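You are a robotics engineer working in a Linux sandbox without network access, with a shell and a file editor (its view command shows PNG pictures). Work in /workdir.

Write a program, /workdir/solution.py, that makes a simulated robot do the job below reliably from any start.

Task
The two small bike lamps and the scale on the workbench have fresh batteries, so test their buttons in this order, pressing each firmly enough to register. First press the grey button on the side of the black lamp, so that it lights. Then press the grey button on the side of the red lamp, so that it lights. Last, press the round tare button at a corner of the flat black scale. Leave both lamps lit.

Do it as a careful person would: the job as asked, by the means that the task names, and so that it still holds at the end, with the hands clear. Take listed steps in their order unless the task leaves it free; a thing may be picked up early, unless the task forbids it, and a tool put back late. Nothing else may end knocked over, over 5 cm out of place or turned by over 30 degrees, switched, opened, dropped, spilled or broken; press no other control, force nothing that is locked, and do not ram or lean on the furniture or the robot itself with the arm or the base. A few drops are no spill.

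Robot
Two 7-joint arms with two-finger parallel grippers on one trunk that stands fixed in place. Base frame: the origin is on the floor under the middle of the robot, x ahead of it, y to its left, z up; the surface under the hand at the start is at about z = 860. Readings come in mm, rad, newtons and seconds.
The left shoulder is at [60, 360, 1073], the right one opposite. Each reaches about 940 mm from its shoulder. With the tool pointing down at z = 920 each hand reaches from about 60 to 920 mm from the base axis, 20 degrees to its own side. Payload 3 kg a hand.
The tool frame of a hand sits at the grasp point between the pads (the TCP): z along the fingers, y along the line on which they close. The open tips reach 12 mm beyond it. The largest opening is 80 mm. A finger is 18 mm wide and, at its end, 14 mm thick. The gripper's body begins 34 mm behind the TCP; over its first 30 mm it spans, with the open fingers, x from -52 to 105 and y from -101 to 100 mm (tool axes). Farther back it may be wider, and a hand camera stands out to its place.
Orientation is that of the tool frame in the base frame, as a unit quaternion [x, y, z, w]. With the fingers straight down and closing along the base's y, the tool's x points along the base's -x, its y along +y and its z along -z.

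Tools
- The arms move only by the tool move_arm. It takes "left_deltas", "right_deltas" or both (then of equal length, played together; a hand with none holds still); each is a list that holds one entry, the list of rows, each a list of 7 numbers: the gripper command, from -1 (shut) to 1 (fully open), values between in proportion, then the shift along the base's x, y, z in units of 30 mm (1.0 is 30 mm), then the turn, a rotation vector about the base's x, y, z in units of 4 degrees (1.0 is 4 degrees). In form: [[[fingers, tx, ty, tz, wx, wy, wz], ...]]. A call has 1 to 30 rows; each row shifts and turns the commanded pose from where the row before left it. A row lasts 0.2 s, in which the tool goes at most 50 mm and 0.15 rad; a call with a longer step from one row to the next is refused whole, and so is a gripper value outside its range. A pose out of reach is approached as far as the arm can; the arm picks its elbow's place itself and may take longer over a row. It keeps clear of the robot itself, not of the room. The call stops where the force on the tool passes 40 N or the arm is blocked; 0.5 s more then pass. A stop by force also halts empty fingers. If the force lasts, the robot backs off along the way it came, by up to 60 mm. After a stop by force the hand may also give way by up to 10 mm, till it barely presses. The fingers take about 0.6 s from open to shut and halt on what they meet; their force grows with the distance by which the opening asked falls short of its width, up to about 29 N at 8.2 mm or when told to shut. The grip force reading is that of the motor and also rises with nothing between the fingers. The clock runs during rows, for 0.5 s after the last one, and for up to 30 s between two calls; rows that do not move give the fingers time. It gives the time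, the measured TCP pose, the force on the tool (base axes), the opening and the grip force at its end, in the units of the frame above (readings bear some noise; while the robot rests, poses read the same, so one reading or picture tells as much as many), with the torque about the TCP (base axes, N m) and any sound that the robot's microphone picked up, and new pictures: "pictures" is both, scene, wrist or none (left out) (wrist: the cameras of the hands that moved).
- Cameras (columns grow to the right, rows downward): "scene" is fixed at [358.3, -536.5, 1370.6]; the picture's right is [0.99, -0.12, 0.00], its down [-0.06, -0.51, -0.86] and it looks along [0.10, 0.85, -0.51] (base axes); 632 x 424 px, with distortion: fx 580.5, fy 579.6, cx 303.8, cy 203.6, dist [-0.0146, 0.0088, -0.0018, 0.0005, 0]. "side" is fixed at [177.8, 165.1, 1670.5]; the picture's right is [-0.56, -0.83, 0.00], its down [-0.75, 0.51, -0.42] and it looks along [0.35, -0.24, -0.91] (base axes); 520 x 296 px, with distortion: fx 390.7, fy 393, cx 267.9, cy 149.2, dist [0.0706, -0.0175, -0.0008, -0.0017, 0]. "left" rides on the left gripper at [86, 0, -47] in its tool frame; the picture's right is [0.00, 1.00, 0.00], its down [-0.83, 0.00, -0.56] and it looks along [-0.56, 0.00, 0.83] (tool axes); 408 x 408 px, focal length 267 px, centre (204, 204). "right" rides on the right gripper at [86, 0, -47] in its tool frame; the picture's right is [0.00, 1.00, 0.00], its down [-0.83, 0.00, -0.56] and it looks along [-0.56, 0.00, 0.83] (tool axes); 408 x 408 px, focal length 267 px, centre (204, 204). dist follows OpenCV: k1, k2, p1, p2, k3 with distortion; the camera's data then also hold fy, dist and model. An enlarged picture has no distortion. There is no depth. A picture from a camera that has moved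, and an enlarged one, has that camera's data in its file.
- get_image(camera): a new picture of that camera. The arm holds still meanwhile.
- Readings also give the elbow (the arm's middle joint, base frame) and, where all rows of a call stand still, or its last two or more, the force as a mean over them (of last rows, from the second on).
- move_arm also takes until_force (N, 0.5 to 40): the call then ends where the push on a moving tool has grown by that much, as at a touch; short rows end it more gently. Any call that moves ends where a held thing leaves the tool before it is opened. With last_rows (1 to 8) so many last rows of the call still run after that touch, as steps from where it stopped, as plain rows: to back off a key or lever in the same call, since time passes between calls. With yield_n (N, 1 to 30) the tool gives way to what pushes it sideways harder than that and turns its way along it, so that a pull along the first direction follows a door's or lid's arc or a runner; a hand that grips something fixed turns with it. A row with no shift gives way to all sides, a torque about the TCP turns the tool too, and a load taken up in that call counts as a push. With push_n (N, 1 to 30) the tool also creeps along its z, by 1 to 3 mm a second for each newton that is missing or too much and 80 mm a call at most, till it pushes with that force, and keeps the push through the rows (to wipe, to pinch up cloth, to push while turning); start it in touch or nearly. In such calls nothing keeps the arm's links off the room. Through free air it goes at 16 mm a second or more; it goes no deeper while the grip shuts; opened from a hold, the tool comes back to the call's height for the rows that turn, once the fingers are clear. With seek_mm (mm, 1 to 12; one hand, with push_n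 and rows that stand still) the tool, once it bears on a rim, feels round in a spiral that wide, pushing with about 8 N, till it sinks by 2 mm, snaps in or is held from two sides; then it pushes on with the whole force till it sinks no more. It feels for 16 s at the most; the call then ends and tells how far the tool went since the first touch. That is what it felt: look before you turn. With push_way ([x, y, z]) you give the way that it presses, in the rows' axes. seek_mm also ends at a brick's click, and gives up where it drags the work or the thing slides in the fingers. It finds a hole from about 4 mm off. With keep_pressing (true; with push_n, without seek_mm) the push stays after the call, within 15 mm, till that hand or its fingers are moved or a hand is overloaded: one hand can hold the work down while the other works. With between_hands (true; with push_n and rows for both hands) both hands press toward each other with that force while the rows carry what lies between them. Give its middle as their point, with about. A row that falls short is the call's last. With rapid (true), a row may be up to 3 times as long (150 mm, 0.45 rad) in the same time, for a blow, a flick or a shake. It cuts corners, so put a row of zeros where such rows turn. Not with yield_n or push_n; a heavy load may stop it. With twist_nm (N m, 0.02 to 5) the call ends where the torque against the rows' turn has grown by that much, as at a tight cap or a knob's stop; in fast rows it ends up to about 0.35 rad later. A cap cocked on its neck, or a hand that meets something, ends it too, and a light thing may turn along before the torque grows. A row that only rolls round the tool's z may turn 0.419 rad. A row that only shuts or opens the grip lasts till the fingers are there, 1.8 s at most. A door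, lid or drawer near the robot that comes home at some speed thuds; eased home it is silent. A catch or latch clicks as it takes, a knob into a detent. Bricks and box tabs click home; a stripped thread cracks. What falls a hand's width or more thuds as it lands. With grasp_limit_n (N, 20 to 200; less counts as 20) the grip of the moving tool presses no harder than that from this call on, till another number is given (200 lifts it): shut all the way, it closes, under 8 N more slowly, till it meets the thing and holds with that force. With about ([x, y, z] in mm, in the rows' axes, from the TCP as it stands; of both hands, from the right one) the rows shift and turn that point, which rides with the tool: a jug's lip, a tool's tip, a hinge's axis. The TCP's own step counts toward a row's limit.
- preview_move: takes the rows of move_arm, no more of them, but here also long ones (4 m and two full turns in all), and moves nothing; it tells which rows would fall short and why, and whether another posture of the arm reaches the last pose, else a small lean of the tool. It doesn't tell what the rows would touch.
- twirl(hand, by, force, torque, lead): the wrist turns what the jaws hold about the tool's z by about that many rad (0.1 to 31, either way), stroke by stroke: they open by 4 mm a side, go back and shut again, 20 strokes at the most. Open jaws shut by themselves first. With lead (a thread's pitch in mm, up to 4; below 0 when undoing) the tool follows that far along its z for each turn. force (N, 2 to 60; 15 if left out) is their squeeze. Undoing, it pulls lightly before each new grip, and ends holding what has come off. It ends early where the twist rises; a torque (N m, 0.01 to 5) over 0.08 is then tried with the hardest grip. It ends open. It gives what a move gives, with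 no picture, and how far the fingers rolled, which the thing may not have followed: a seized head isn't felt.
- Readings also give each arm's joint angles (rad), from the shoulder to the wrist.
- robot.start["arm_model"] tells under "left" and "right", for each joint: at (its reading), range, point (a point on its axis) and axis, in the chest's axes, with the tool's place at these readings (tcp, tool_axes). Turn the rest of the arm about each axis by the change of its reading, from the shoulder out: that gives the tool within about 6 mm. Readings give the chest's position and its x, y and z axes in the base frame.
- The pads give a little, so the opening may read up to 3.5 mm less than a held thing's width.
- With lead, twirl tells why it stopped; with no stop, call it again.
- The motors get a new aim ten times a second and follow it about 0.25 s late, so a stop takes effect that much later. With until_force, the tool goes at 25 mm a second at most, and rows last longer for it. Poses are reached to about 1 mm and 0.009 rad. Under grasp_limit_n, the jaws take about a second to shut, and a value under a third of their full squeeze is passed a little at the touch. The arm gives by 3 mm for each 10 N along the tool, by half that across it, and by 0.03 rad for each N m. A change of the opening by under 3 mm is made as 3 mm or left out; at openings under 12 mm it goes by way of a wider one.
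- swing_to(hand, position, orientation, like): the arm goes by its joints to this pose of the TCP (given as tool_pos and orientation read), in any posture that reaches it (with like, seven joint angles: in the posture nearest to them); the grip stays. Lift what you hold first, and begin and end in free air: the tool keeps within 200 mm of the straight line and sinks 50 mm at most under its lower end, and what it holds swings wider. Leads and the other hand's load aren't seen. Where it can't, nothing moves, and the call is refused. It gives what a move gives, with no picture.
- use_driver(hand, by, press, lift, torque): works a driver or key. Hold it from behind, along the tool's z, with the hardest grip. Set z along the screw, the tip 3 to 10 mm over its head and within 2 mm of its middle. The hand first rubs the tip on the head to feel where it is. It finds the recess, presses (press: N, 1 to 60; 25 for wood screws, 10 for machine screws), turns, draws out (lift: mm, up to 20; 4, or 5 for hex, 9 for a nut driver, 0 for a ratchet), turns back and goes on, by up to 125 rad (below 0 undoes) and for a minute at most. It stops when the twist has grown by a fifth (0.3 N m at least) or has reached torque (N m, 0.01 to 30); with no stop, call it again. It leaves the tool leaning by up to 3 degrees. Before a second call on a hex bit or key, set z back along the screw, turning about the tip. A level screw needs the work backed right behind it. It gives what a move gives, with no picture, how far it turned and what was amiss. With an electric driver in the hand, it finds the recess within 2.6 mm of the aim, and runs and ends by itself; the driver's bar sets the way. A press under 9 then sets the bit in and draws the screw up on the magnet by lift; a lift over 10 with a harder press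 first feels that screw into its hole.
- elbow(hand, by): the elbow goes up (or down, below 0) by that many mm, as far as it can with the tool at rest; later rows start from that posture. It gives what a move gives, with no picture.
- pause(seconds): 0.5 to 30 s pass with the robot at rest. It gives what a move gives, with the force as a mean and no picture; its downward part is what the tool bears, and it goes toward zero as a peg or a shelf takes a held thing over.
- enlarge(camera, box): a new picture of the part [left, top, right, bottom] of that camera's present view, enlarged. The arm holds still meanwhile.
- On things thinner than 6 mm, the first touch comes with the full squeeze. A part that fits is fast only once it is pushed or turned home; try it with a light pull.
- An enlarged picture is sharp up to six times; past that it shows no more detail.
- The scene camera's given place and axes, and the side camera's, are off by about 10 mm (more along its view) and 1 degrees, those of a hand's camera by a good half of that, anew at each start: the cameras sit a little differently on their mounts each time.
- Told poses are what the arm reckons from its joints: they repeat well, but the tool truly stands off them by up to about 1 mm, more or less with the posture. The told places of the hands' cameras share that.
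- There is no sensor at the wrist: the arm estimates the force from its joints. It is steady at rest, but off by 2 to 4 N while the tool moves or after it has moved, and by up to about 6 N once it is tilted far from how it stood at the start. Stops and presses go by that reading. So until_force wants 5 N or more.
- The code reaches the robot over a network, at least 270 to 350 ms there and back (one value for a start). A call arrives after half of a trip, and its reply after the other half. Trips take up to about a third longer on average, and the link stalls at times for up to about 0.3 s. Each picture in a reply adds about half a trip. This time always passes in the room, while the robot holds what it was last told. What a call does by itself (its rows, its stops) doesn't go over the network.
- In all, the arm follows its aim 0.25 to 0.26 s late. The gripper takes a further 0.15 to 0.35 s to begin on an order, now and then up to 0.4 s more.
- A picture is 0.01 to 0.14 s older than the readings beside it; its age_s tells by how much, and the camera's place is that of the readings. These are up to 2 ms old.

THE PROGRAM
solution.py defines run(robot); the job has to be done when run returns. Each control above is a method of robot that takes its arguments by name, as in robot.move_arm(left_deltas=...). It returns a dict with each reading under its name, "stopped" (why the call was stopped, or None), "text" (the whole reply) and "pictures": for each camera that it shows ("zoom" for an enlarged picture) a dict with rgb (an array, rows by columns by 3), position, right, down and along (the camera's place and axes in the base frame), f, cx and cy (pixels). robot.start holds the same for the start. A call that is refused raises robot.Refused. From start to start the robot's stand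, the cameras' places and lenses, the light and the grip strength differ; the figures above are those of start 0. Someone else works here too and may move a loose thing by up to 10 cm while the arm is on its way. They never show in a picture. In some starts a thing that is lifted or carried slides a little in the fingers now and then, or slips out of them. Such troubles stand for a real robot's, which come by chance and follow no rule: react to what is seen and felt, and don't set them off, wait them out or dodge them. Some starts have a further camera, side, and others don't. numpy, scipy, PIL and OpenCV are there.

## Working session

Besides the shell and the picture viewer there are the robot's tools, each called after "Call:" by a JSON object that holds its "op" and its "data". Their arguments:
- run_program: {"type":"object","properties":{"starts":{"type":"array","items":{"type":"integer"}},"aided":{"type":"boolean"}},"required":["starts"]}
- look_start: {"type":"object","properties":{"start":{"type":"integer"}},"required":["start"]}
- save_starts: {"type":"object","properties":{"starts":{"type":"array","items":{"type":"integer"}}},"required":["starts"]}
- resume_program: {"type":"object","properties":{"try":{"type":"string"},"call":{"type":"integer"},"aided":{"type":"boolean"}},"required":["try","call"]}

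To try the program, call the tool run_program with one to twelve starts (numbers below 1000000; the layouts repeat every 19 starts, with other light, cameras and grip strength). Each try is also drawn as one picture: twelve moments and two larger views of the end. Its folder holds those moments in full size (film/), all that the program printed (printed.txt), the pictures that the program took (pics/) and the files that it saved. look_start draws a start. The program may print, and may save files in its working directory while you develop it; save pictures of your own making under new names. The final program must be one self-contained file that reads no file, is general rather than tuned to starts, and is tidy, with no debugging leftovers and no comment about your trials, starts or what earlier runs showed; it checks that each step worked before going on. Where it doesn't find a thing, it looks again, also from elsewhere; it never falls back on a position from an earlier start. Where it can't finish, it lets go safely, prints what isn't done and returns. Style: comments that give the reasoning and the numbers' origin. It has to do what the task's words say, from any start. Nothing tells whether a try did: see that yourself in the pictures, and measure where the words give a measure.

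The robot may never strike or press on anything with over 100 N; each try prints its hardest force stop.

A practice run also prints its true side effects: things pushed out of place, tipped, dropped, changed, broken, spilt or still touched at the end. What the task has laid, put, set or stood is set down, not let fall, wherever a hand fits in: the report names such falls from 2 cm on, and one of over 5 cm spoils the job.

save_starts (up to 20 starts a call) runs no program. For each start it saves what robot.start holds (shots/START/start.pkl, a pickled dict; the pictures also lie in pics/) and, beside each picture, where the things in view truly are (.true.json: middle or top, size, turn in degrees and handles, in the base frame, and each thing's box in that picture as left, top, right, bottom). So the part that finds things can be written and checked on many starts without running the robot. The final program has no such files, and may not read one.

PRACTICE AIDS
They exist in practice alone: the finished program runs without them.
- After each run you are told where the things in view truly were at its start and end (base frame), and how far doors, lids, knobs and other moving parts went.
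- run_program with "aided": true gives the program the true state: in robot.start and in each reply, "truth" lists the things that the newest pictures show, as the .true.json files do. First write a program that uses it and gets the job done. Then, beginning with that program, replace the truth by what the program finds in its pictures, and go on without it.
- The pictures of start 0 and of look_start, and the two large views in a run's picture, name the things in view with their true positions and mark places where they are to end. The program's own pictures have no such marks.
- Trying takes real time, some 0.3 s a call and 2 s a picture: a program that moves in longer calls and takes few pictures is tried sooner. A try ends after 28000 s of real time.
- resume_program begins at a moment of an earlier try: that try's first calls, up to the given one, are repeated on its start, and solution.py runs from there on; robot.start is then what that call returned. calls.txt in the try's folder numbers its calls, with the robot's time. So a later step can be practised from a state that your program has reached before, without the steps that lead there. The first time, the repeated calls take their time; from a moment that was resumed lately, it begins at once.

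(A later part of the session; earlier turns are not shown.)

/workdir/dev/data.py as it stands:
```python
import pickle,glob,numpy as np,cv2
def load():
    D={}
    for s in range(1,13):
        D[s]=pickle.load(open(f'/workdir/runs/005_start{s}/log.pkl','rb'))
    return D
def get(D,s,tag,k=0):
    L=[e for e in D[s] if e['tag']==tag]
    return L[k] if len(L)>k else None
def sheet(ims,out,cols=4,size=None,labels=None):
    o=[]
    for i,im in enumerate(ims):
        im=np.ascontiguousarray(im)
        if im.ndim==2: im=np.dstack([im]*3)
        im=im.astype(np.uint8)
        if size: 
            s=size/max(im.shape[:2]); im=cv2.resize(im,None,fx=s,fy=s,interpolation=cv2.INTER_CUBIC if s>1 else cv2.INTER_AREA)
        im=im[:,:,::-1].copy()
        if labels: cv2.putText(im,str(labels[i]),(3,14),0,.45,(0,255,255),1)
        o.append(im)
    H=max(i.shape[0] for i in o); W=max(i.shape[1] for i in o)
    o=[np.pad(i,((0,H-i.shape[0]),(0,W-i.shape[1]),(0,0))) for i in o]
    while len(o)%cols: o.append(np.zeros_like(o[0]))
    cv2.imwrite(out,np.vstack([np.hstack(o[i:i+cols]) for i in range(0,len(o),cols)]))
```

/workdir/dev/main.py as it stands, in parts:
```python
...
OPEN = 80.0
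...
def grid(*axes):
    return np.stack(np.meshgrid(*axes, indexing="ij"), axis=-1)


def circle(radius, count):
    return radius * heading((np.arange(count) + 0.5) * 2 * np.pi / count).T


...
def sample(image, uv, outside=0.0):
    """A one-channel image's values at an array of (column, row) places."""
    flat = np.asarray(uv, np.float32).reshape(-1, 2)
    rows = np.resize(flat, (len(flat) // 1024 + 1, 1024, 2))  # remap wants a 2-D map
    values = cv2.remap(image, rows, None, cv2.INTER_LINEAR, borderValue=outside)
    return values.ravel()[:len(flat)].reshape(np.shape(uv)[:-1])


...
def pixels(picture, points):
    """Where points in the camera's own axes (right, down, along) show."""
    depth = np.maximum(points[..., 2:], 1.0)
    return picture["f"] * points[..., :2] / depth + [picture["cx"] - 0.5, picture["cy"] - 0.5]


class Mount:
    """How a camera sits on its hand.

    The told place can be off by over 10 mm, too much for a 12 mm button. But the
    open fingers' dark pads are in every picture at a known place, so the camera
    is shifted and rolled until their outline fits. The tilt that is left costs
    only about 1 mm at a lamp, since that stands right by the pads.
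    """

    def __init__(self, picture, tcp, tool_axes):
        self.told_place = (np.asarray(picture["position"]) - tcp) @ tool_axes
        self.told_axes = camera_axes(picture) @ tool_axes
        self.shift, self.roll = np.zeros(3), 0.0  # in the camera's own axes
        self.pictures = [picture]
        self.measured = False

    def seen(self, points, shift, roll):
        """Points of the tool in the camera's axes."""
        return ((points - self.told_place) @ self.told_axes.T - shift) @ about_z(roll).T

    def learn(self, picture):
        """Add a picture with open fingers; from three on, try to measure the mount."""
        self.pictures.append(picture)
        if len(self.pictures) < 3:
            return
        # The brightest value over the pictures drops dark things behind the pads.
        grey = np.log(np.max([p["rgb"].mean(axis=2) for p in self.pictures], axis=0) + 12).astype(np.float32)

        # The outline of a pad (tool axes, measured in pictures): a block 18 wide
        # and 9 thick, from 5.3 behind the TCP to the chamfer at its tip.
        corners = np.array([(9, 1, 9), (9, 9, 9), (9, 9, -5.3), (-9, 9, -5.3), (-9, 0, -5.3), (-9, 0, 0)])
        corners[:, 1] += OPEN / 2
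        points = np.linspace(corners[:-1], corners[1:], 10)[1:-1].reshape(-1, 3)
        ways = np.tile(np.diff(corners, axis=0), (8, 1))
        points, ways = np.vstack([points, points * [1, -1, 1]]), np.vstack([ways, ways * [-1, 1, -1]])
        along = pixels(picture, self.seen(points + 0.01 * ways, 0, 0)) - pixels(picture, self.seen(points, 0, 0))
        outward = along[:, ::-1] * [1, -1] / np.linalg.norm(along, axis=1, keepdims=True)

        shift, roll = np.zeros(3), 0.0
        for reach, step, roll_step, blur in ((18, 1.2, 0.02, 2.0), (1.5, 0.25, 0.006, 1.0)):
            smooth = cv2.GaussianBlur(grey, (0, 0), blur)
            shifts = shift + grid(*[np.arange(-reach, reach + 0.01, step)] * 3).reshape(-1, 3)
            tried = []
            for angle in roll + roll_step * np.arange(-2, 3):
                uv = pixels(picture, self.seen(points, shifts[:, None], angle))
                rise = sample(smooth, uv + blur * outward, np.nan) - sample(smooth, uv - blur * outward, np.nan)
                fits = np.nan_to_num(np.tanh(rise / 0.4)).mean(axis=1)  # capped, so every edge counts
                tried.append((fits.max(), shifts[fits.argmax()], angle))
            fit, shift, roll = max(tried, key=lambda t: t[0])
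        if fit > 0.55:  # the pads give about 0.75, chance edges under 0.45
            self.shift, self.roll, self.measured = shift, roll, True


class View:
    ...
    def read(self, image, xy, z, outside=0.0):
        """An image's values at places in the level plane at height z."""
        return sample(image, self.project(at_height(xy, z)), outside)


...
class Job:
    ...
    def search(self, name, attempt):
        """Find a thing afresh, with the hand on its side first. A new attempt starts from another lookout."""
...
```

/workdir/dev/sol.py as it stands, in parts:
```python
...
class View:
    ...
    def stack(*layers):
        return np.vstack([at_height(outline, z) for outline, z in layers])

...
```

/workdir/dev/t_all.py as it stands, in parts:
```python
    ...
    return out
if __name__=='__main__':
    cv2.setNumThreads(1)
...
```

```bash
cd /workdir && cat > dev/t_m2.py <<'EOF'
import sys,json,glob,numpy as np,cv2
sys.path.insert(0,'/workdir/dev')
import main as M
from data import sheet
def pic(p):
    d=json.load(open(p[:-4]+'.json')); d['rgb']=cv2.imread(p)[:,:,::-1].copy(); return d
src=open('/workdir/dev/main.py').read().replace("        if fit > 0.55:","        self.dbg=(fit,shift,roll,points,outward,grey)\n        if fit > 0.55:")
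G={}; exec(src,G)
if __name__=='__main__':
    run,h=sys.argv[1:3]
    P=[pic(p) for p in sorted(glob.glob(f'/workdir/runs/{run}/pics/*_{h}.png'))]
    A=np.array([P[0]['right'],P[0]['down'],P[0]['along']]); T=np.array([[0,1,0],[-.8265,0,-.563],[-.563,0,.8265]])
    R=A.T@T; tcp=np.array(P[0]['position'])-R@[86,0,-47]
    m=G['Mount'](P[0],tcp,R); ims=[]
    for p in P[1:7]:
        m.learn(p)
        if hasattr(m,'dbg'): print(m.dbg[:3])
    fit,sh,ro,pts,out,grey=m.dbg
    uv=G['pixels'](P[0],m.seen(pts,sh,ro))
    g=np.dstack([cv2.resize((np.exp(grey)-12).astype(np.uint8),None,fx=2,fy=2)]*3)
    for u in uv: cv2.circle(g,tuple(((u+.5)*2).astype(int)),1,(255,0,0),-1)
    ims=[cv2.resize(P[2]['rgb'],None,fx=2,fy=2)[330:620],g[330:620]]
    sheet(ims,'/workdir/dev/o.png',cols=1)
EOF
python3 dev/t_m2.py 023_start0 left
```

```text
(np.float32(0.4980772), array([ 0.25, -7.2 , 10.3 ]), np.float64(0.0))
(np.float32(0.49806643), array([ 0.25, -7.2 , 10.3 ]), np.float64(0.0))
(np.float32(0.49805552), array([ 0.25, -7.2 , 10.3 ]), np.float64(0.0))
(np.float32(0.50009763), array([ 0.25, -7.2 , 10.3 ]), np.float64(0.0))
(np.float32(0.50008935), array([ 0.25, -7.2 , 10.3 ]), np.float64(0.0))
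```

View /workdir/dev/o.png

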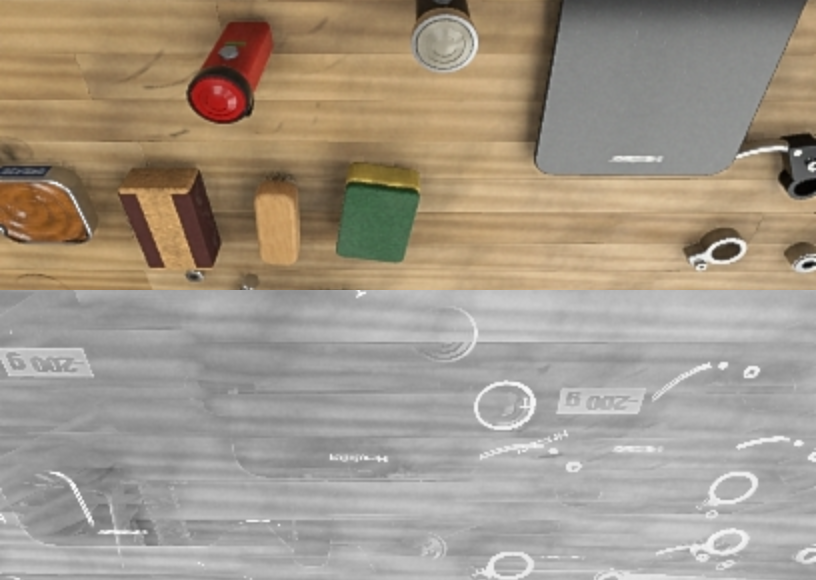

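```bash
cd /workdir && sed -i 's/\[330:620\]/[560:816]/g' dev/t_m2.py && python3 dev/t_m2.py 023_start0 left >/dev/null
```

```text
(no output)
```

View /workdir/dev/o.png

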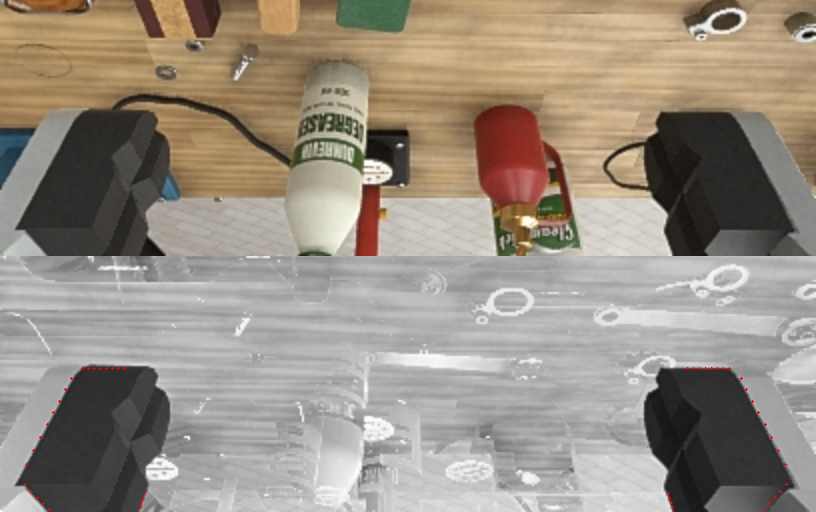

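Call:
{"op": "save_starts", "data": {"starts": [5000,5001,5002,5003,5004,5005,5006,5007,5008,5009,5010,5011,5012,5013,5014,5015,5016,5017,5018,5019]}}

```text
shots/5000: start.pkl, pics/000_scene.true.json, pics/000_right.true.json, pics/000_left.true.json, pics/000_side.true.json
shots/5001: start.pkl, pics/000_scene.true.json, pics/000_right.true.json, pics/000_left.true.json, pics/000_side.true.json
shots/5002: start.pkl, pics/000_scene.true.json, pics/000_right.true.json, pics/000_left.true.json, pics/000_side.true.json
shots/5003: start.pkl, pics/000_scene.true.json, pics/000_right.true.json, pics/000_left.true.json, pics/000_side.true.json
shots/5004: start.pkl, pics/000_scene.true.json, pics/000_right.true.json, pics/000_left.true.json, pics/000_side.true.json
shots/5005: start.pkl, pics/000_scene.true.json, pics/000_right.true.json, pics/000_left.true.json, pics/000_side.true.json
shots/5006: start.pkl, pics/000_scene.true.json, pics/000_right.true.json, pics/000_left.true.json, pics/000_side.true.json
shots/5007: start.pkl, pics/000_scene.true.json, pics/000_right.true.json, pics/000_left.true.json, pics/000_side.true.json
shots/5008: start.pkl, pics/000_scene.true.json, pics/000_right.true.json, pics/000_left.true.json, pics/000_side.true.json
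shots/5009: start.pkl, pics/000_scene.true.json, pics/000_right.true.json, pics/000_left.true.json, pics/000_side.true.json
shots/5010: start.pkl, pics/000_scene.true.json, pics/000_right.true.json, pics/000_left.true.json, pics/000_side.true.json
shots/5011: start.pkl, pics/000_scene.true.json, pics/000_right.true.json, pics/000_left.true.json, pics/000_side.true.json
shots/5012: start.pkl, pics/000_scene.true.json, pics/000_right.true.json, pics/000_left.true.json, pics/000_side.true.json
shots/5013: start.pkl, pics/000_scene.true.json, pics/000_right.true.json, pics/000_left.true.json, pics/000_side.true.json
shots/5014: start.pkl, pics/000_scene.true.json, pics/000_right.true.json, pics/000_left.true.json, pics/000_side.true.json
shots/5015: start.pkl, pics/000_scene.true.json, pics/000_right.true.json, pics/000_left.true.json, pics/000_side.true.json
shots/5016: start.pkl, pics/000_scene.true.json, pics/000_right.true.json, pics/000_left.true.json, pics/000_side.true.json
shots/5017: start.pkl, pics/000_scene.true.json, pics/000_right.true.json, pics/000_left.true.json, pics/000_side.true.json
shots/5018: start.pkl, pics/000_scene.true.json, pics/000_right.true.json, pics/000_left.true.json, pics/000_side.true.json
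shots/5019: start.pkl, pics/000_scene.true.json, pics/000_right.true.json, pics/000_left.true.json, pics/000_side.true.json
```

Call:
{"op": "save_starts", "data": {"starts": [5020,5021,5022,5023,5024,5025,5026,5027,5028,5029,5030,5031,5032,5033,5034,5035,5036,5037,5038,5039]}}

```text
shots/5020: start.pkl, pics/000_scene.true.json, pics/000_right.true.json, pics/000_left.true.json, pics/000_side.true.json
shots/5021: start.pkl, pics/000_scene.true.json, pics/000_right.true.json, pics/000_left.true.json, pics/000_side.true.json
shots/5022: start.pkl, pics/000_scene.true.json, pics/000_right.true.json, pics/000_left.true.json, pics/000_side.true.json
shots/5023: start.pkl, pics/000_scene.true.json, pics/000_right.true.json, pics/000_left.true.json, pics/000_side.true.json
shots/5024: start.pkl, pics/000_scene.true.json, pics/000_right.true.json, pics/000_left.true.json, pics/000_side.true.json
shots/5025: start.pkl, pics/000_scene.true.json, pics/000_right.true.json, pics/000_left.true.json, pics/000_side.true.json
shots/5026: start.pkl, pics/000_scene.true.json, pics/000_right.true.json, pics/000_left.true.json, pics/000_side.true.json
shots/5027: start.pkl, pics/000_scene.true.json, pics/000_right.true.json, pics/000_left.true.json, pics/000_side.true.json
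shots/5028: start.pkl, pics/000_scene.true.json, pics/000_right.true.json, pics/000_left.true.json, pics/000_side.true.json
shots/5029: start.pkl, pics/000_scene.true.json, pics/000_right.true.json, pics/000_left.true.json, pics/000_side.true.json
shots/5030: start.pkl, pics/000_scene.true.json, pics/000_right.true.json, pics/000_left.true.json, pics/000_side.true.json
shots/5031: start.pkl, pics/000_scene.true.json, pics/000_right.true.json, pics/000_left.true.json, pics/000_side.true.json
shots/5032: start.pkl, pics/000_scene.true.json, pics/000_right.true.json, pics/000_left.true.json, pics/000_side.true.json
shots/5033: start.pkl, pics/000_scene.true.json, pics/000_right.true.json, pics/000_left.true.json, pics/000_side.true.json
shots/5034: start.pkl, pics/000_scene.true.json, pics/000_right.true.json, pics/000_left.true.json, pics/000_side.true.json
shots/5035: start.pkl, pics/000_scene.true.json, pics/000_right.true.json, pics/000_left.true.json, pics/000_side.true.json
shots/5036: start.pkl, pics/000_scene.true.json, pics/000_right.true.json, pics/000_left.true.json, pics/000_side.true.json
shots/5037: start.pkl, pics/000_scene.true.json, pics/000_right.true.json, pics/000_left.true.json, pics/000_side.true.json
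shots/5038: start.pkl, pics/000_scene.true.json, pics/000_right.true.json, pics/000_left.true.json, pics/000_side.true.json
shots/5039: start.pkl, pics/000_scene.true.json, pics/000_right.true.json, pics/000_left.true.json, pics/000_side.true.json
```

```bash
cd /workdir && cat > dev/t_m3.py <<'EOF'
import sys,glob,pickle,numpy as np,cv2
sys.path.insert(0,'/workdir/dev')
from t_m2 import G,sheet
from scipy.spatial.transform import Rotation
rows=[]
for d in sorted(glob.glob('/workdir/shots/*/start.pkl')):
    st=pickle.load(open(d,'rb'))
    for h in ('left','right'):
        p=st['pictures'][h]; m=G['Mount'](p,np.array(st[h+'_tool_pos']),Rotation.from_quat(st[h+'_orientation']).as_matrix())
        m.learn(p); m.learn(p); fit,sh,ro,pts,out,grey=m.dbg
        uv=G['pixels'](p,m.seen(pts,sh,ro)); vis=((uv>0)&(uv<407)).all(1).mean()
        im=cv2.resize(p['rgb'],None,fx=1.5,fy=1.5)
        for u in uv: cv2.circle(im,tuple(((u+.5)*1.5).astype(int)),1,(255,0,0),-1)
        rows.append((d.split('/')[-2]+h[0],float(fit),vis,sh,ro,im[400:]))
S=np.array([r[3] for r in rows]); print(len(rows),'sd',S.std(0).round(1),'min',S.min(0),'max',S.max(0),'roll sd',np.std([r[4] for r in rows]).round(3))
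rows.sort(key=lambda r:r[1])
print('fit pct',np.percentile([r[1] for r in rows],[0,5,25,50,100]).round(2),'vis pct',np.percentile([r[2] for r in rows],[0,5,25,50]).round(2))
for r in rows[:10]: print(r[0],round(r[1],2),round(r[2],2),r[3].round(1),round(r[4],3))
sheet([r[5] for r in rows[:10]],'/workdir/dev/o.png',cols=2,labels=[r[0] for r in rows[:10]])
EOF
python3 dev/t_m3.py
```

```text
118 sd [3.5 3.6 6.4] min [-12.25  -8.15 -18.  ] max [ 9.6   9.85 16.1 ] roll sd 0.012
fit pct [0.35 0.47 0.62 0.67 0.84] vis pct [0.61 0.95 1.   1.  ]
13l 0.35 0.61 [ 0.4 -1.2 16.1] 0.006
5021l 0.36 1.0 [ 2.4 -4.9  0.7] -0.006
5032l 0.37 0.69 [ 3.8 -4.1 12.2] 0.0
9r 0.39 1.0 [-0.5 -6.3 -3.1] -0.028
5033l 0.42 1.0 [ 9.1  1.2 -6.3] 0.0
6r 0.43 1.0 [ -5.1  -4.6 -10.4] 0.026
5010l 0.48 1.0 [-1.4  5.  -6. ] -0.052
0l 0.49 0.62 [-0.3 -8.2  9.1] 0.0
5025l 0.5 1.0 [  0.7  -7.3 -10.6] -0.012
16l 0.52 1.0 [ 2.4  7.4 -3.8] -0.032
```

View /workdir/dev/o.png

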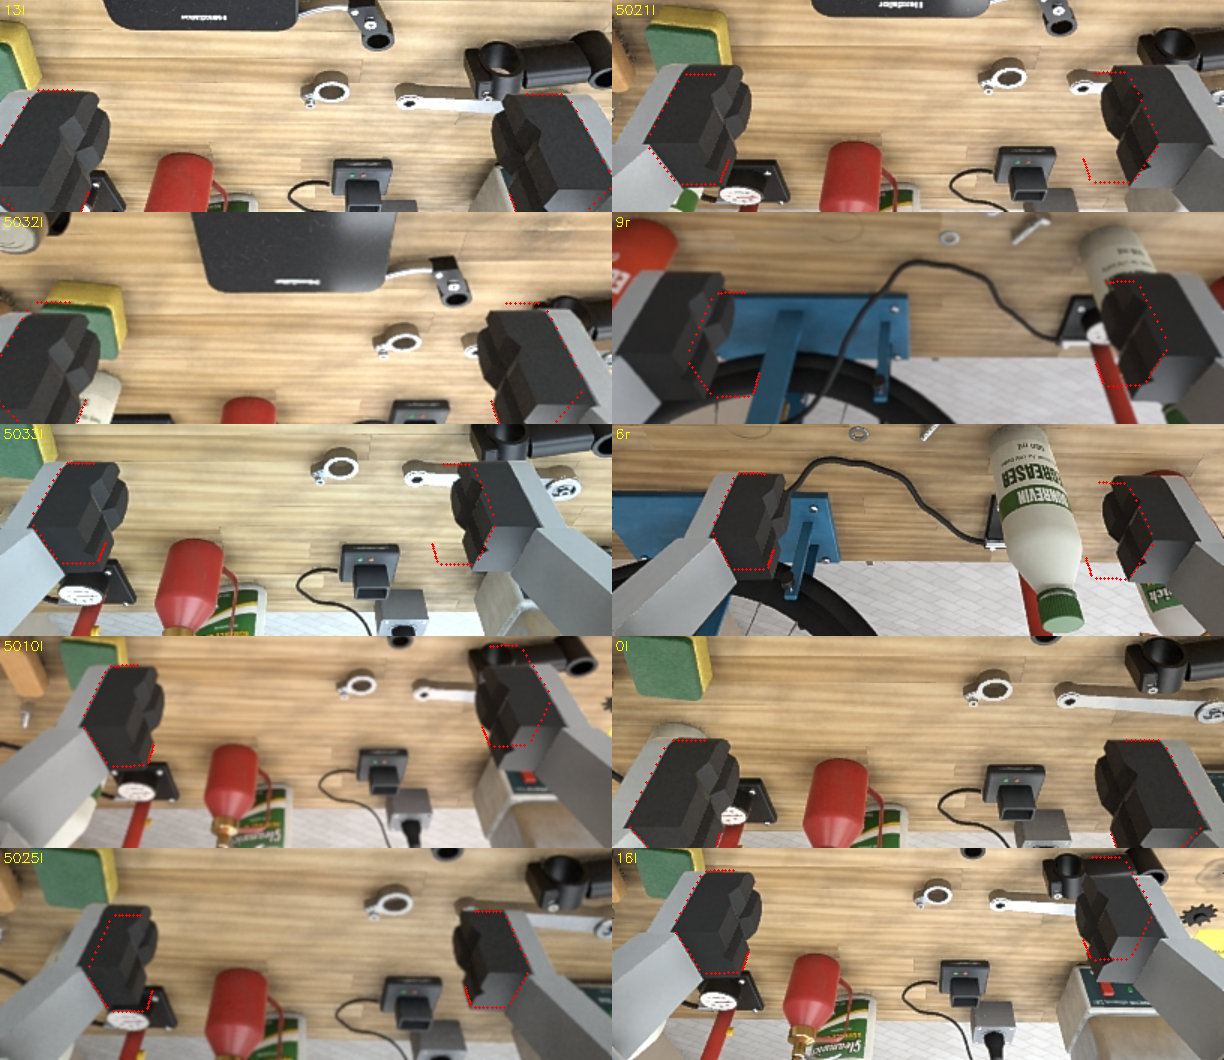

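```bash
cd /workdir && cat > dev/t_m4.py <<'EOF'
import sys,glob,pickle,numpy as np,cv2
sys.path.insert(0,'/workdir/dev')
from t_m2 import sheet
from scipy.spatial.transform import Rotation
keys=set(); fs=[]
for d in sorted(glob.glob('/workdir/shots/*/start.pkl')):
    st=pickle.load(open(d,'rb'))
    for h in ('left','right'):
        p=st['pictures'][h]; keys|=set(p); fs.append((p['f'],p['cx'],p['cy'],*p['rgb'].shape[:2]))
print(keys,np.min(fs,0),np.max(fs,0))
src=open('/workdir/dev/main.py').read().replace("        if fit > 0.55:","        self.dbg=(fit,shift,roll,points,outward,grey)\n        if fit > 0.55:")
src=src.replace("((18, 1.2, 0.02, 2.0),","((20, 0.7, 0.012, 1.5),")
G={}; exec(src,G); ims=[]; L=['5021l','9r','5033l','6r','5025l','5032l']
for n in L:
    st=pickle.load(open(f'/workdir/shots/{n[:-1]}/start.pkl','rb')); h={'l':'left','r':'right'}[n[-1]]
    p=st['pictures'][h]; m=G['Mount'](p,np.array(st[h+'_tool_pos']),Rotation.from_quat(st[h+'_orientation']).as_matrix())
    m.learn(p); m.learn(p); fit,sh,ro,pts,out,grey=m.dbg; print(n,fit,sh,ro,p['f'],m.told_place.round(1))
    uv=G['pixels'](p,m.seen(pts,sh,ro)); im=cv2.resize(p['rgb'],None,fx=1.5,fy=1.5)
    for u in uv: cv2.circle(im,tuple(((u+.5)*1.5).astype(int)),1,(255,0,0),-1)
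    ims.append(im[400:])
sheet(ims,'/workdir/dev/o.png',cols=2,labels=L)
EOF
python3 dev/t_m4.py
```

```text
{'cy', 'f', 'down', 'age_s', 'cx', 'right', 'along', 'position', 'rgb'} [266.7 204.  204.  408.  408. ] [266.7 204.  204.  408.  408. ]
5021l 0.48242936 [-2.5  -0.4   7.75] 0.0 266.7 [ 85.3   0.8 -46.2]
9r 0.46493134 [ 0.05  1.5  11.75] -0.018000000000000002 266.7 [ 86.7   0.  -46.6]
5033l 0.51295614 [4.25 4.   0.75] 0.0 266.7 [ 86.8   0.  -46.4]
6r 0.49832648 [-8.6  -0.65 -2.5 ] 0.012 266.7 [ 86.3   0.4 -46.8]
5025l 0.49800745 [  0.75  -7.4  -10.65] -0.012 266.7 [ 86.4  -0.6 -46.6]
5032l 0.37080666 [ 3.8  -3.9  12.45] 0.0 266.7 [ 85.   -0.4 -47. ]
```

View /workdir/dev/o.png

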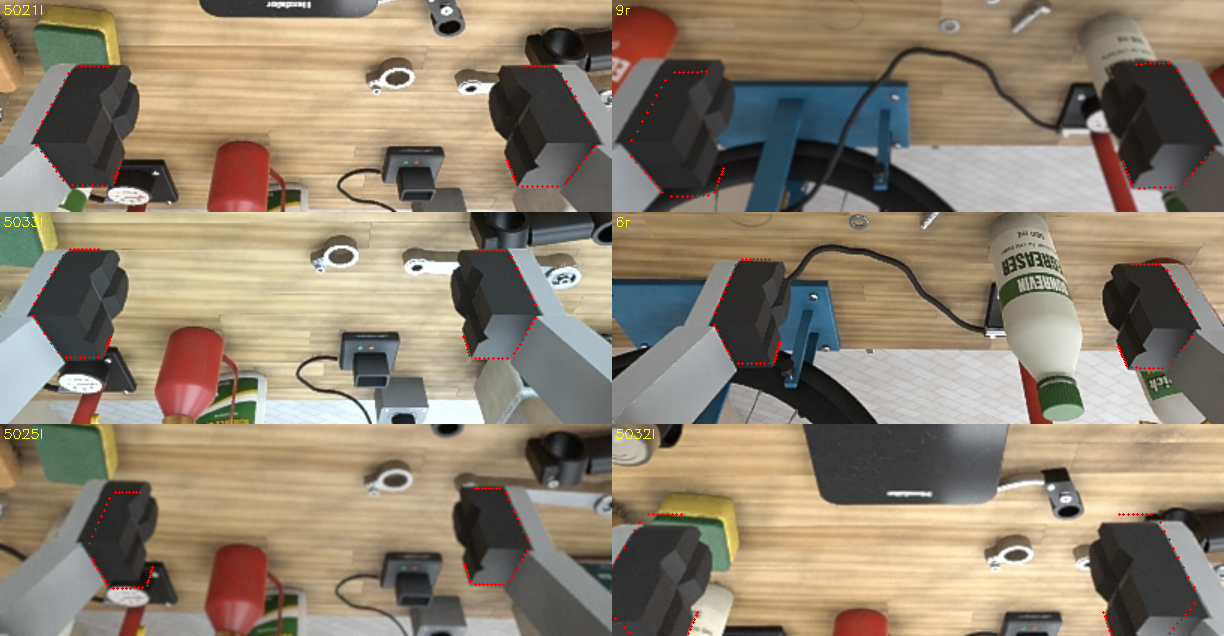

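```bash
cd /workdir && cat > dev/t_m5.py <<'EOF'
import sys,glob,pickle,numpy as np,cv2
sys.path.insert(0,'/workdir/dev')
from t_m2 import G,sheet
from data import *
D=load(); acc={0:[],1:[]}; pool={}
X=np.arange(14,-14,-0.07); Z=np.arange(14,-10,-0.07)
for s in D:
    for h in ('left','right'):
        es=[e for e in D[s] if e['hand']==h and e['opening']>79 and 'zoom' not in e['tag'] and 'down' not in e['tag']]
        if len(es)<3: continue
        m=G['Mount'](es[0]['pic'],*es[0]['pose']); m.pictures=[e['pic'] for e in es[:-1]]; m.learn(es[-1]['pic'])
        fit,sh,ro,pts,out,grey=m.dbg; pool[s,h]=(sh,ro,fit)
        for side in (1,-1):
            P=np.stack(np.broadcast_arrays(X[None,:],side*40.0,Z[:,None]),-1)
            acc[0].append(G['sample'](grey,G['pixels'](es[0]['pic'],m.seen(P,sh,ro)),np.nan))
print(np.sort([v[2] for v in pool.values()]).round(2)); pickle.dump(pool,open('/workdir/dev/pool.pkl','wb'))
A=np.nanmean(acc[0],0); im=np.clip((A-3.6)/1.8*255,0,255).astype(np.uint8); im=np.dstack([im]*3); im=cv2.resize(im,None,fx=2,fy=2)
for x in range(-12,14,3):
    c=int((14-x)/.035); im[::4,c]=(255,0,0); cv2.putText(im,str(x),(c+2,12),0,.4,(255,0,0))
for z in range(-9,14,3):
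    r=int((14-z)/.035); im[r,::4]=(255,0,0); cv2.putText(im,str(z),(2,r-2),0,.4,(255,0,0))
sheet([im],'/workdir/dev/o.png',cols=1)
EOF
python3 dev/t_m5.py
```

```text
[0.74 0.75 0.75 0.76 0.77 0.78 0.78 0.78 0.78 0.78 0.79 0.8  0.8  0.81
 0.82 0.82 0.84 0.84 0.84 0.85 0.85 0.86 0.86 0.86]
```

View /workdir/dev/o.png

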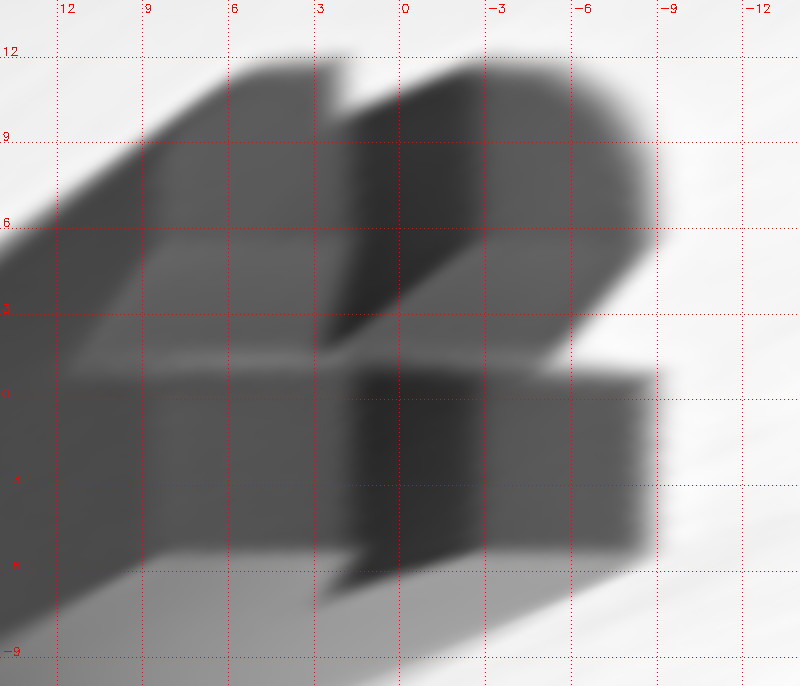

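```bash
cd /workdir && python3 - <<'EOF'
s=open('dev/main.py').read()
a=s.index("        # The outline of a pad (tool axes"); b=s.index("        if fit > 0.55:")
s=s[:a]+'''        corners = np.array(self.PAD) + [0, OPEN / 2, 0]
        points = np.linspace(corners[:-1], corners[1:], 9)[1::2].reshape(-1, 3)
        ways = np.tile(np.diff(corners, axis=0), (4, 1))
        points, ways = np.vstack([points, points * [1, -1, 1]]), np.vstack([ways, ways * [-1, 1, -1]])
        along = pixels(picture, self.seen(points + 0.01 * ways, 0, 0)) - pixels(picture, self.seen(points, 0, 0))
        outward = along[:, ::-1] * [1, -1] / np.linalg.norm(along, axis=1, keepdims=True)

        # Coarse, then fine. The first reach is over three times the mounts' usual error.
        shift, roll = np.zeros(3), 0.0
        for reach, step, roll_step, blur in (((13, 13, 22), 1.0, 0.02, 2.5), ((1.5, 1.5, 3), 0.25, 0.006, 1.0)):
            smooth = cv2.GaussianBlur(grey, (0, 0), blur)
            shifts = shift + grid(*[np.arange(-r, r + 0.01, step) for r in reach]).reshape(-1, 3)
            tried = []
            for angle in roll + roll_step * np.arange(-2, 3):
                uv = pixels(picture, self.seen(points, shifts[:, None], angle))
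                rise = sample(smooth, uv + blur * outward, np.nan) - sample(smooth, uv - blur * outward, np.nan)
                fits = np.nan_to_num(np.tanh(rise / 0.4)).mean(axis=1)  # capped, so every edge counts
                tried.append((fits.max(), shifts[fits.argmax()], angle))
            fit, shift, roll = max(tried, key=lambda t: t[0])
'''+s[b:]
s=s.replace('''    only about 1 mm at a lamp, since that stands right by the pads.
    """
''','''    only about 1 mm at a lamp, since that stands right by the pads.
    """
    # A pad's outline as its camera sees it, measured in pictures: tool axes, with y from
    # the pad's face. It is a block 18 wide and 9 thick, with a round tip and a groove across.
    PAD = ((5, 0, 11.8), (9, 0, 9), (9, 9, 9), (9, 9, 2), (9, 9, -5.3), (-9, 9, -5.3), (-9, 0, -5.3),
           (-9, 0, 0.8), (-5, 0, 1), (-9, 0, 5.7), (-7.5, 0, 10.3), (-3, 0, 12))
''')
open('dev/main.py','w').write(s)
EOF
time python3 dev/t_m3.py
```

```text
118 sd [3.4 3.4 6.4] min [-12.25  -8.25 -18.  ] max [ 9.5   9.75 16.25] roll sd 0.012
fit pct [0.49 0.6  0.71 0.75 0.88] vis pct [0.75 0.97 1.   1.  ]
13l 0.49 0.77 [ 0.5 -1.5 16.2] 0.006
16l 0.53 1.0 [ 2.8  7.2 -4. ] -0.04
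5010l 0.57 1.0 [-1.5  5.  -5.8] -0.052
5028l 0.57 1.0 [ 6.5  0.  -4.8] -0.032
5020l 0.57 1.0 [-4.2  4.2 -4.2] -0.04
5032l 0.59 0.75 [ 4.2 -5.2 14.2] -0.006
9r 0.61 1.0 [-0.2  3.2 12.8] 0.006
0l 0.63 0.82 [-0.2 -8.2  9. ] 0.0
17l 0.63 1.0 [-2.   2.5  9.5] 0.0
2l 0.63 1.0 [ 1.8  2.5 -5.5] -0.034
real	1m46.880s
user	1m38.159s
sys	0m18.398s
```

View /workdir/dev/o.png

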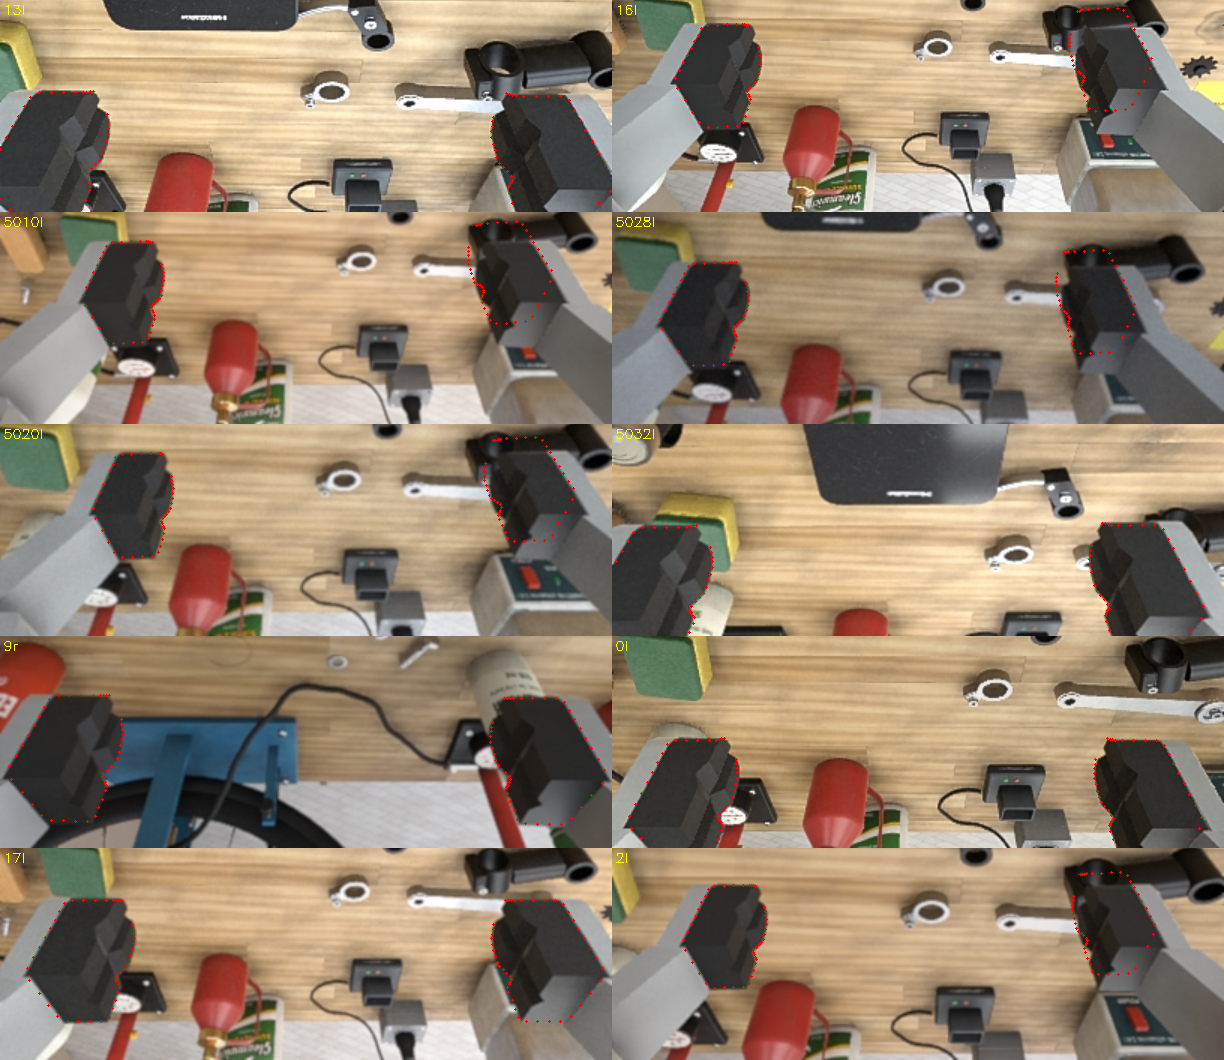

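```bash
cd /workdir && python3 - <<'EOF'
s=open('dev/main.py').read()
def rep(a,b):
    global s
    assert s.count(a)==1,a
    s=s.replace(a,b)
rep("""                fits = np.nan_to_num(np.tanh(rise / 0.4)).mean(axis=1)  # capped, so every edge counts
""","""                # Each edge counts alike. Up to 30 % of them may lie outside the picture.
                inside = np.maximum(np.isfinite(rise).sum(axis=1), 0.7 * len(points))
                fits = np.nansum(np.tanh(rise / 0.4), axis=1) / inside
""")
rep("""        if fit > 0.55:  # the pads give about 0.75, chance edges under 0.45
""","""        # Two clear pads give about 0.8. One pad and clutter can give 0.65, but six pictures leave none.
        if fit > (0.7 if len(self.pictures) < 6 else 0.5):
""")
open('dev/main.py','w').write(s)
s=open('dev/t_m2.py').read()
s=s.replace('''.replace("        if fit > 0.55:","        self.dbg=(fit,shift,roll,points,outward,grey)\\n        if fit > 0.55:")''','''.replace("        # Two clear pads give","        self.dbg=(fit,shift,roll,points,outward,grey)\\n        # Two clear pads give")''')
open('dev/t_m2.py','w').write(s)
EOF
cat > dev/t_m6.py <<'EOF'
import sys,glob,pickle,numpy as np,cv2
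sys.path.insert(0,'/workdir/dev')
from t_m2 import G,pic
pool=pickle.load(open('/workdir/dev/pool.pkl','rb')); out=[]
for run in sorted(sum([glob.glob(f'/workdir/runs/{r}_*') for r in sys.argv[1:]],[])):
    for h in ('left','right'):
        P=[pic(p) for p in sorted(glob.glob(f'{run}/pics/*_{h}.png'))]
        if len(P)<3: continue
        A=np.array([P[0]['right'],P[0]['down'],P[0]['along']]); T=np.array([[0,1,0],[-.8265,0,-.563],[-.563,0,.8265]])
        R=A.T@T; m=G['Mount'](P[0],np.array(P[0]['position'])-R@[86,0,-47],R)
        m.learn(P[1]); m.learn(P[2]); fit,sh,ro=m.dbg[:3]; k=(int(run.split('start')[1]),h)
        out.append(f"{k[0]}{h[0]} {fit:.2f}"+(f" d{np.abs(sh-pool[k][0]).max():.1f}" if k in pool else f" {sh.round(0)}"))
print('; '.join(out))
EOF
python3 dev/t_m6.py 016 017 023; cp dev/main.py solution.py; cd dev; python3 t_all.py 2>&1 | tail -25 | cut -c1-200
```

```text
7l 0.87 d1.3; 7r 0.87 d2.1; 2l 0.86 d0.8; 2r 0.86 d0.6; 3l 0.84 d1.2; 3r 0.83 d0.5; 4l 0.87 d1.3; 4r 0.86 d0.7; 5l 0.82 d1.2; 5r 0.84 d0.7; 6l 0.81 d1.0; 6r 0.85 d0.7; 8l 0.86 d0.9; 8r 0.82 d0.7; 0l 0.86 [ 0. -8. 10.]; 1l 0.86 d1.2; 1r 0.82 d0.9; 10l 0.85 d0.8; 10r 0.78 d1.2; 11l 0.86 d1.1; 11r 0.85 d0.8
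black lamp survey_scale   12/12 mean [-1.2 -0.8 -5.7] max [4.7 3.5 9.4] LoLLLLoLLoLL
black lamp surveylit      12/12 mean [-1.4 -0.7 -2. ] max [4.8 4.  5.6] LoLLLLoLLoLL
red lamp start          9/24 mean [-1.3  0.1  4.9] max [4.4 1.7 8.8] -o-o-o-o-----o-o---o-o-o
red lamp park           1/24 mean [-0.8 -5.6  1.9] max [0.8 5.6 1.9] -----------------------o
red lamp survey         11/12 mean [-1.  -0.2 -5.4] max [6.7 3.8 7. ] oooooo-ooooo
red lamp hover_front    3/12 mean [-2.2  2.   1.9] max [3.3 2.8 3.3] --o--o--o---
red lamp hoverlit_front 3/12 mean [-2.1  2.   2.7] max [3.3 2.9 3.4] --o--o--o---
red lamp hover_rear     12/12 mean [-0.5 -0.2  2.2] max [2.5 2.  5.3] oooooooooooo
red lamp low_rear       12/12 mean [-0.7 -0.3  0.3] max [2.1 1.6 2.9] oooooooooooo
red lamp lowlit_rear    11/12 mean [-0.6  0.4  2. ] max [1.8 1.3 2.8] LLLLLLoLLLL-
red lamp hoverlit_rear  11/12 mean [-0.5  0.4  4. ] max [1.7 1.7 5.2] LLLLLLoLLLL-
red lamp surveylit      11/12 mean [-1.8 -0.8 -5.2] max [6.3 4.2 9. ] LLLLLLoLLLL-
tare start          12/24 mean [ 1.1 -0.6] max [3.6 2.1] o-o-o-o-o-o-o-o-o-o-o-o-
tare park           2/24 mean [ 1.4 -2.1] max [6.1 2.1] ----o-----------o-------
tare survey         9/12 mean [ 0.7 -0.3] max [4.6 3. ] oo-oo-oo-ooo
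tare hover_front    8/12 mean [0.3 0.5] max [3.5 2. ] oo-oo-oo--oo
tare low_front      9/12 mean [0.3 0.9] max [3.5 3.9] oo-oo-oo-ooo
tare down_front     1/12 mean [ 83.  -34.8] max [83.  34.8] -----------o
tare lowlit_front   9/12 mean [0.3 0.9] max [3.5 3.9] oo-oo-oo-ooo
tare hoverlit_front 8/12 mean [0.4 0.9] max [3.5 4.4] oo-oo--o-ooo
tare survey_scale   12/12 mean [ 1.3 -0.6] max [5.1 2.6] oooooooooooo
tare hover_tare     12/12 mean [ 0.8 -0.4] max [2.1 1.1] oooooooooooo
tare low_tare       6/12 mean [ 0.9 -0.5] max [1.6 1. ] -o-o--o-oo-o
tare hoverlit_tare  12/12 mean [ 0.8 -0.5] max [2.6 1.6] LLLLLLLLLLLL
tare surveylit      12/12 mean [ 1.1 -0.6] max [4.7 3. ] LLLLLLLLLLLL
```

```bash
cd /workdir && cat dev/main.py dev/wrap.py > solution.py && cat > dev/summ.py <<'EOF'
import sys,glob,re
for run in sorted(sum([glob.glob(f'/workdir/runs/{r}_*') for r in sys.argv[1:]],[])):
    L=open(run+'/log.txt').read().split('\n'); out=[]
    for i,l in enumerate(L):
        m=re.search(r'-> \[[\d.-]+, [\d.-]+, ([\d.]+)\]',l)
        if m and 970<float(m[1])<985 and 'find' in L[i+1]: 
            out.append(L[i+1].split('find ')[1][0]+':'+(L[i+1].split('err')[1].replace('  ',' ') if 'err' in L[i+1] else 'None' if 'None' in L[i+1] else '?'))
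        if 'click' in l: out.append('C%d'%l.count('click'))
        if 'MOVED' in l or 'Error' in l: out.append(l)
    print(run.split('/')[-1],' '.join(out))
EOF
```

```text
(no output)
```

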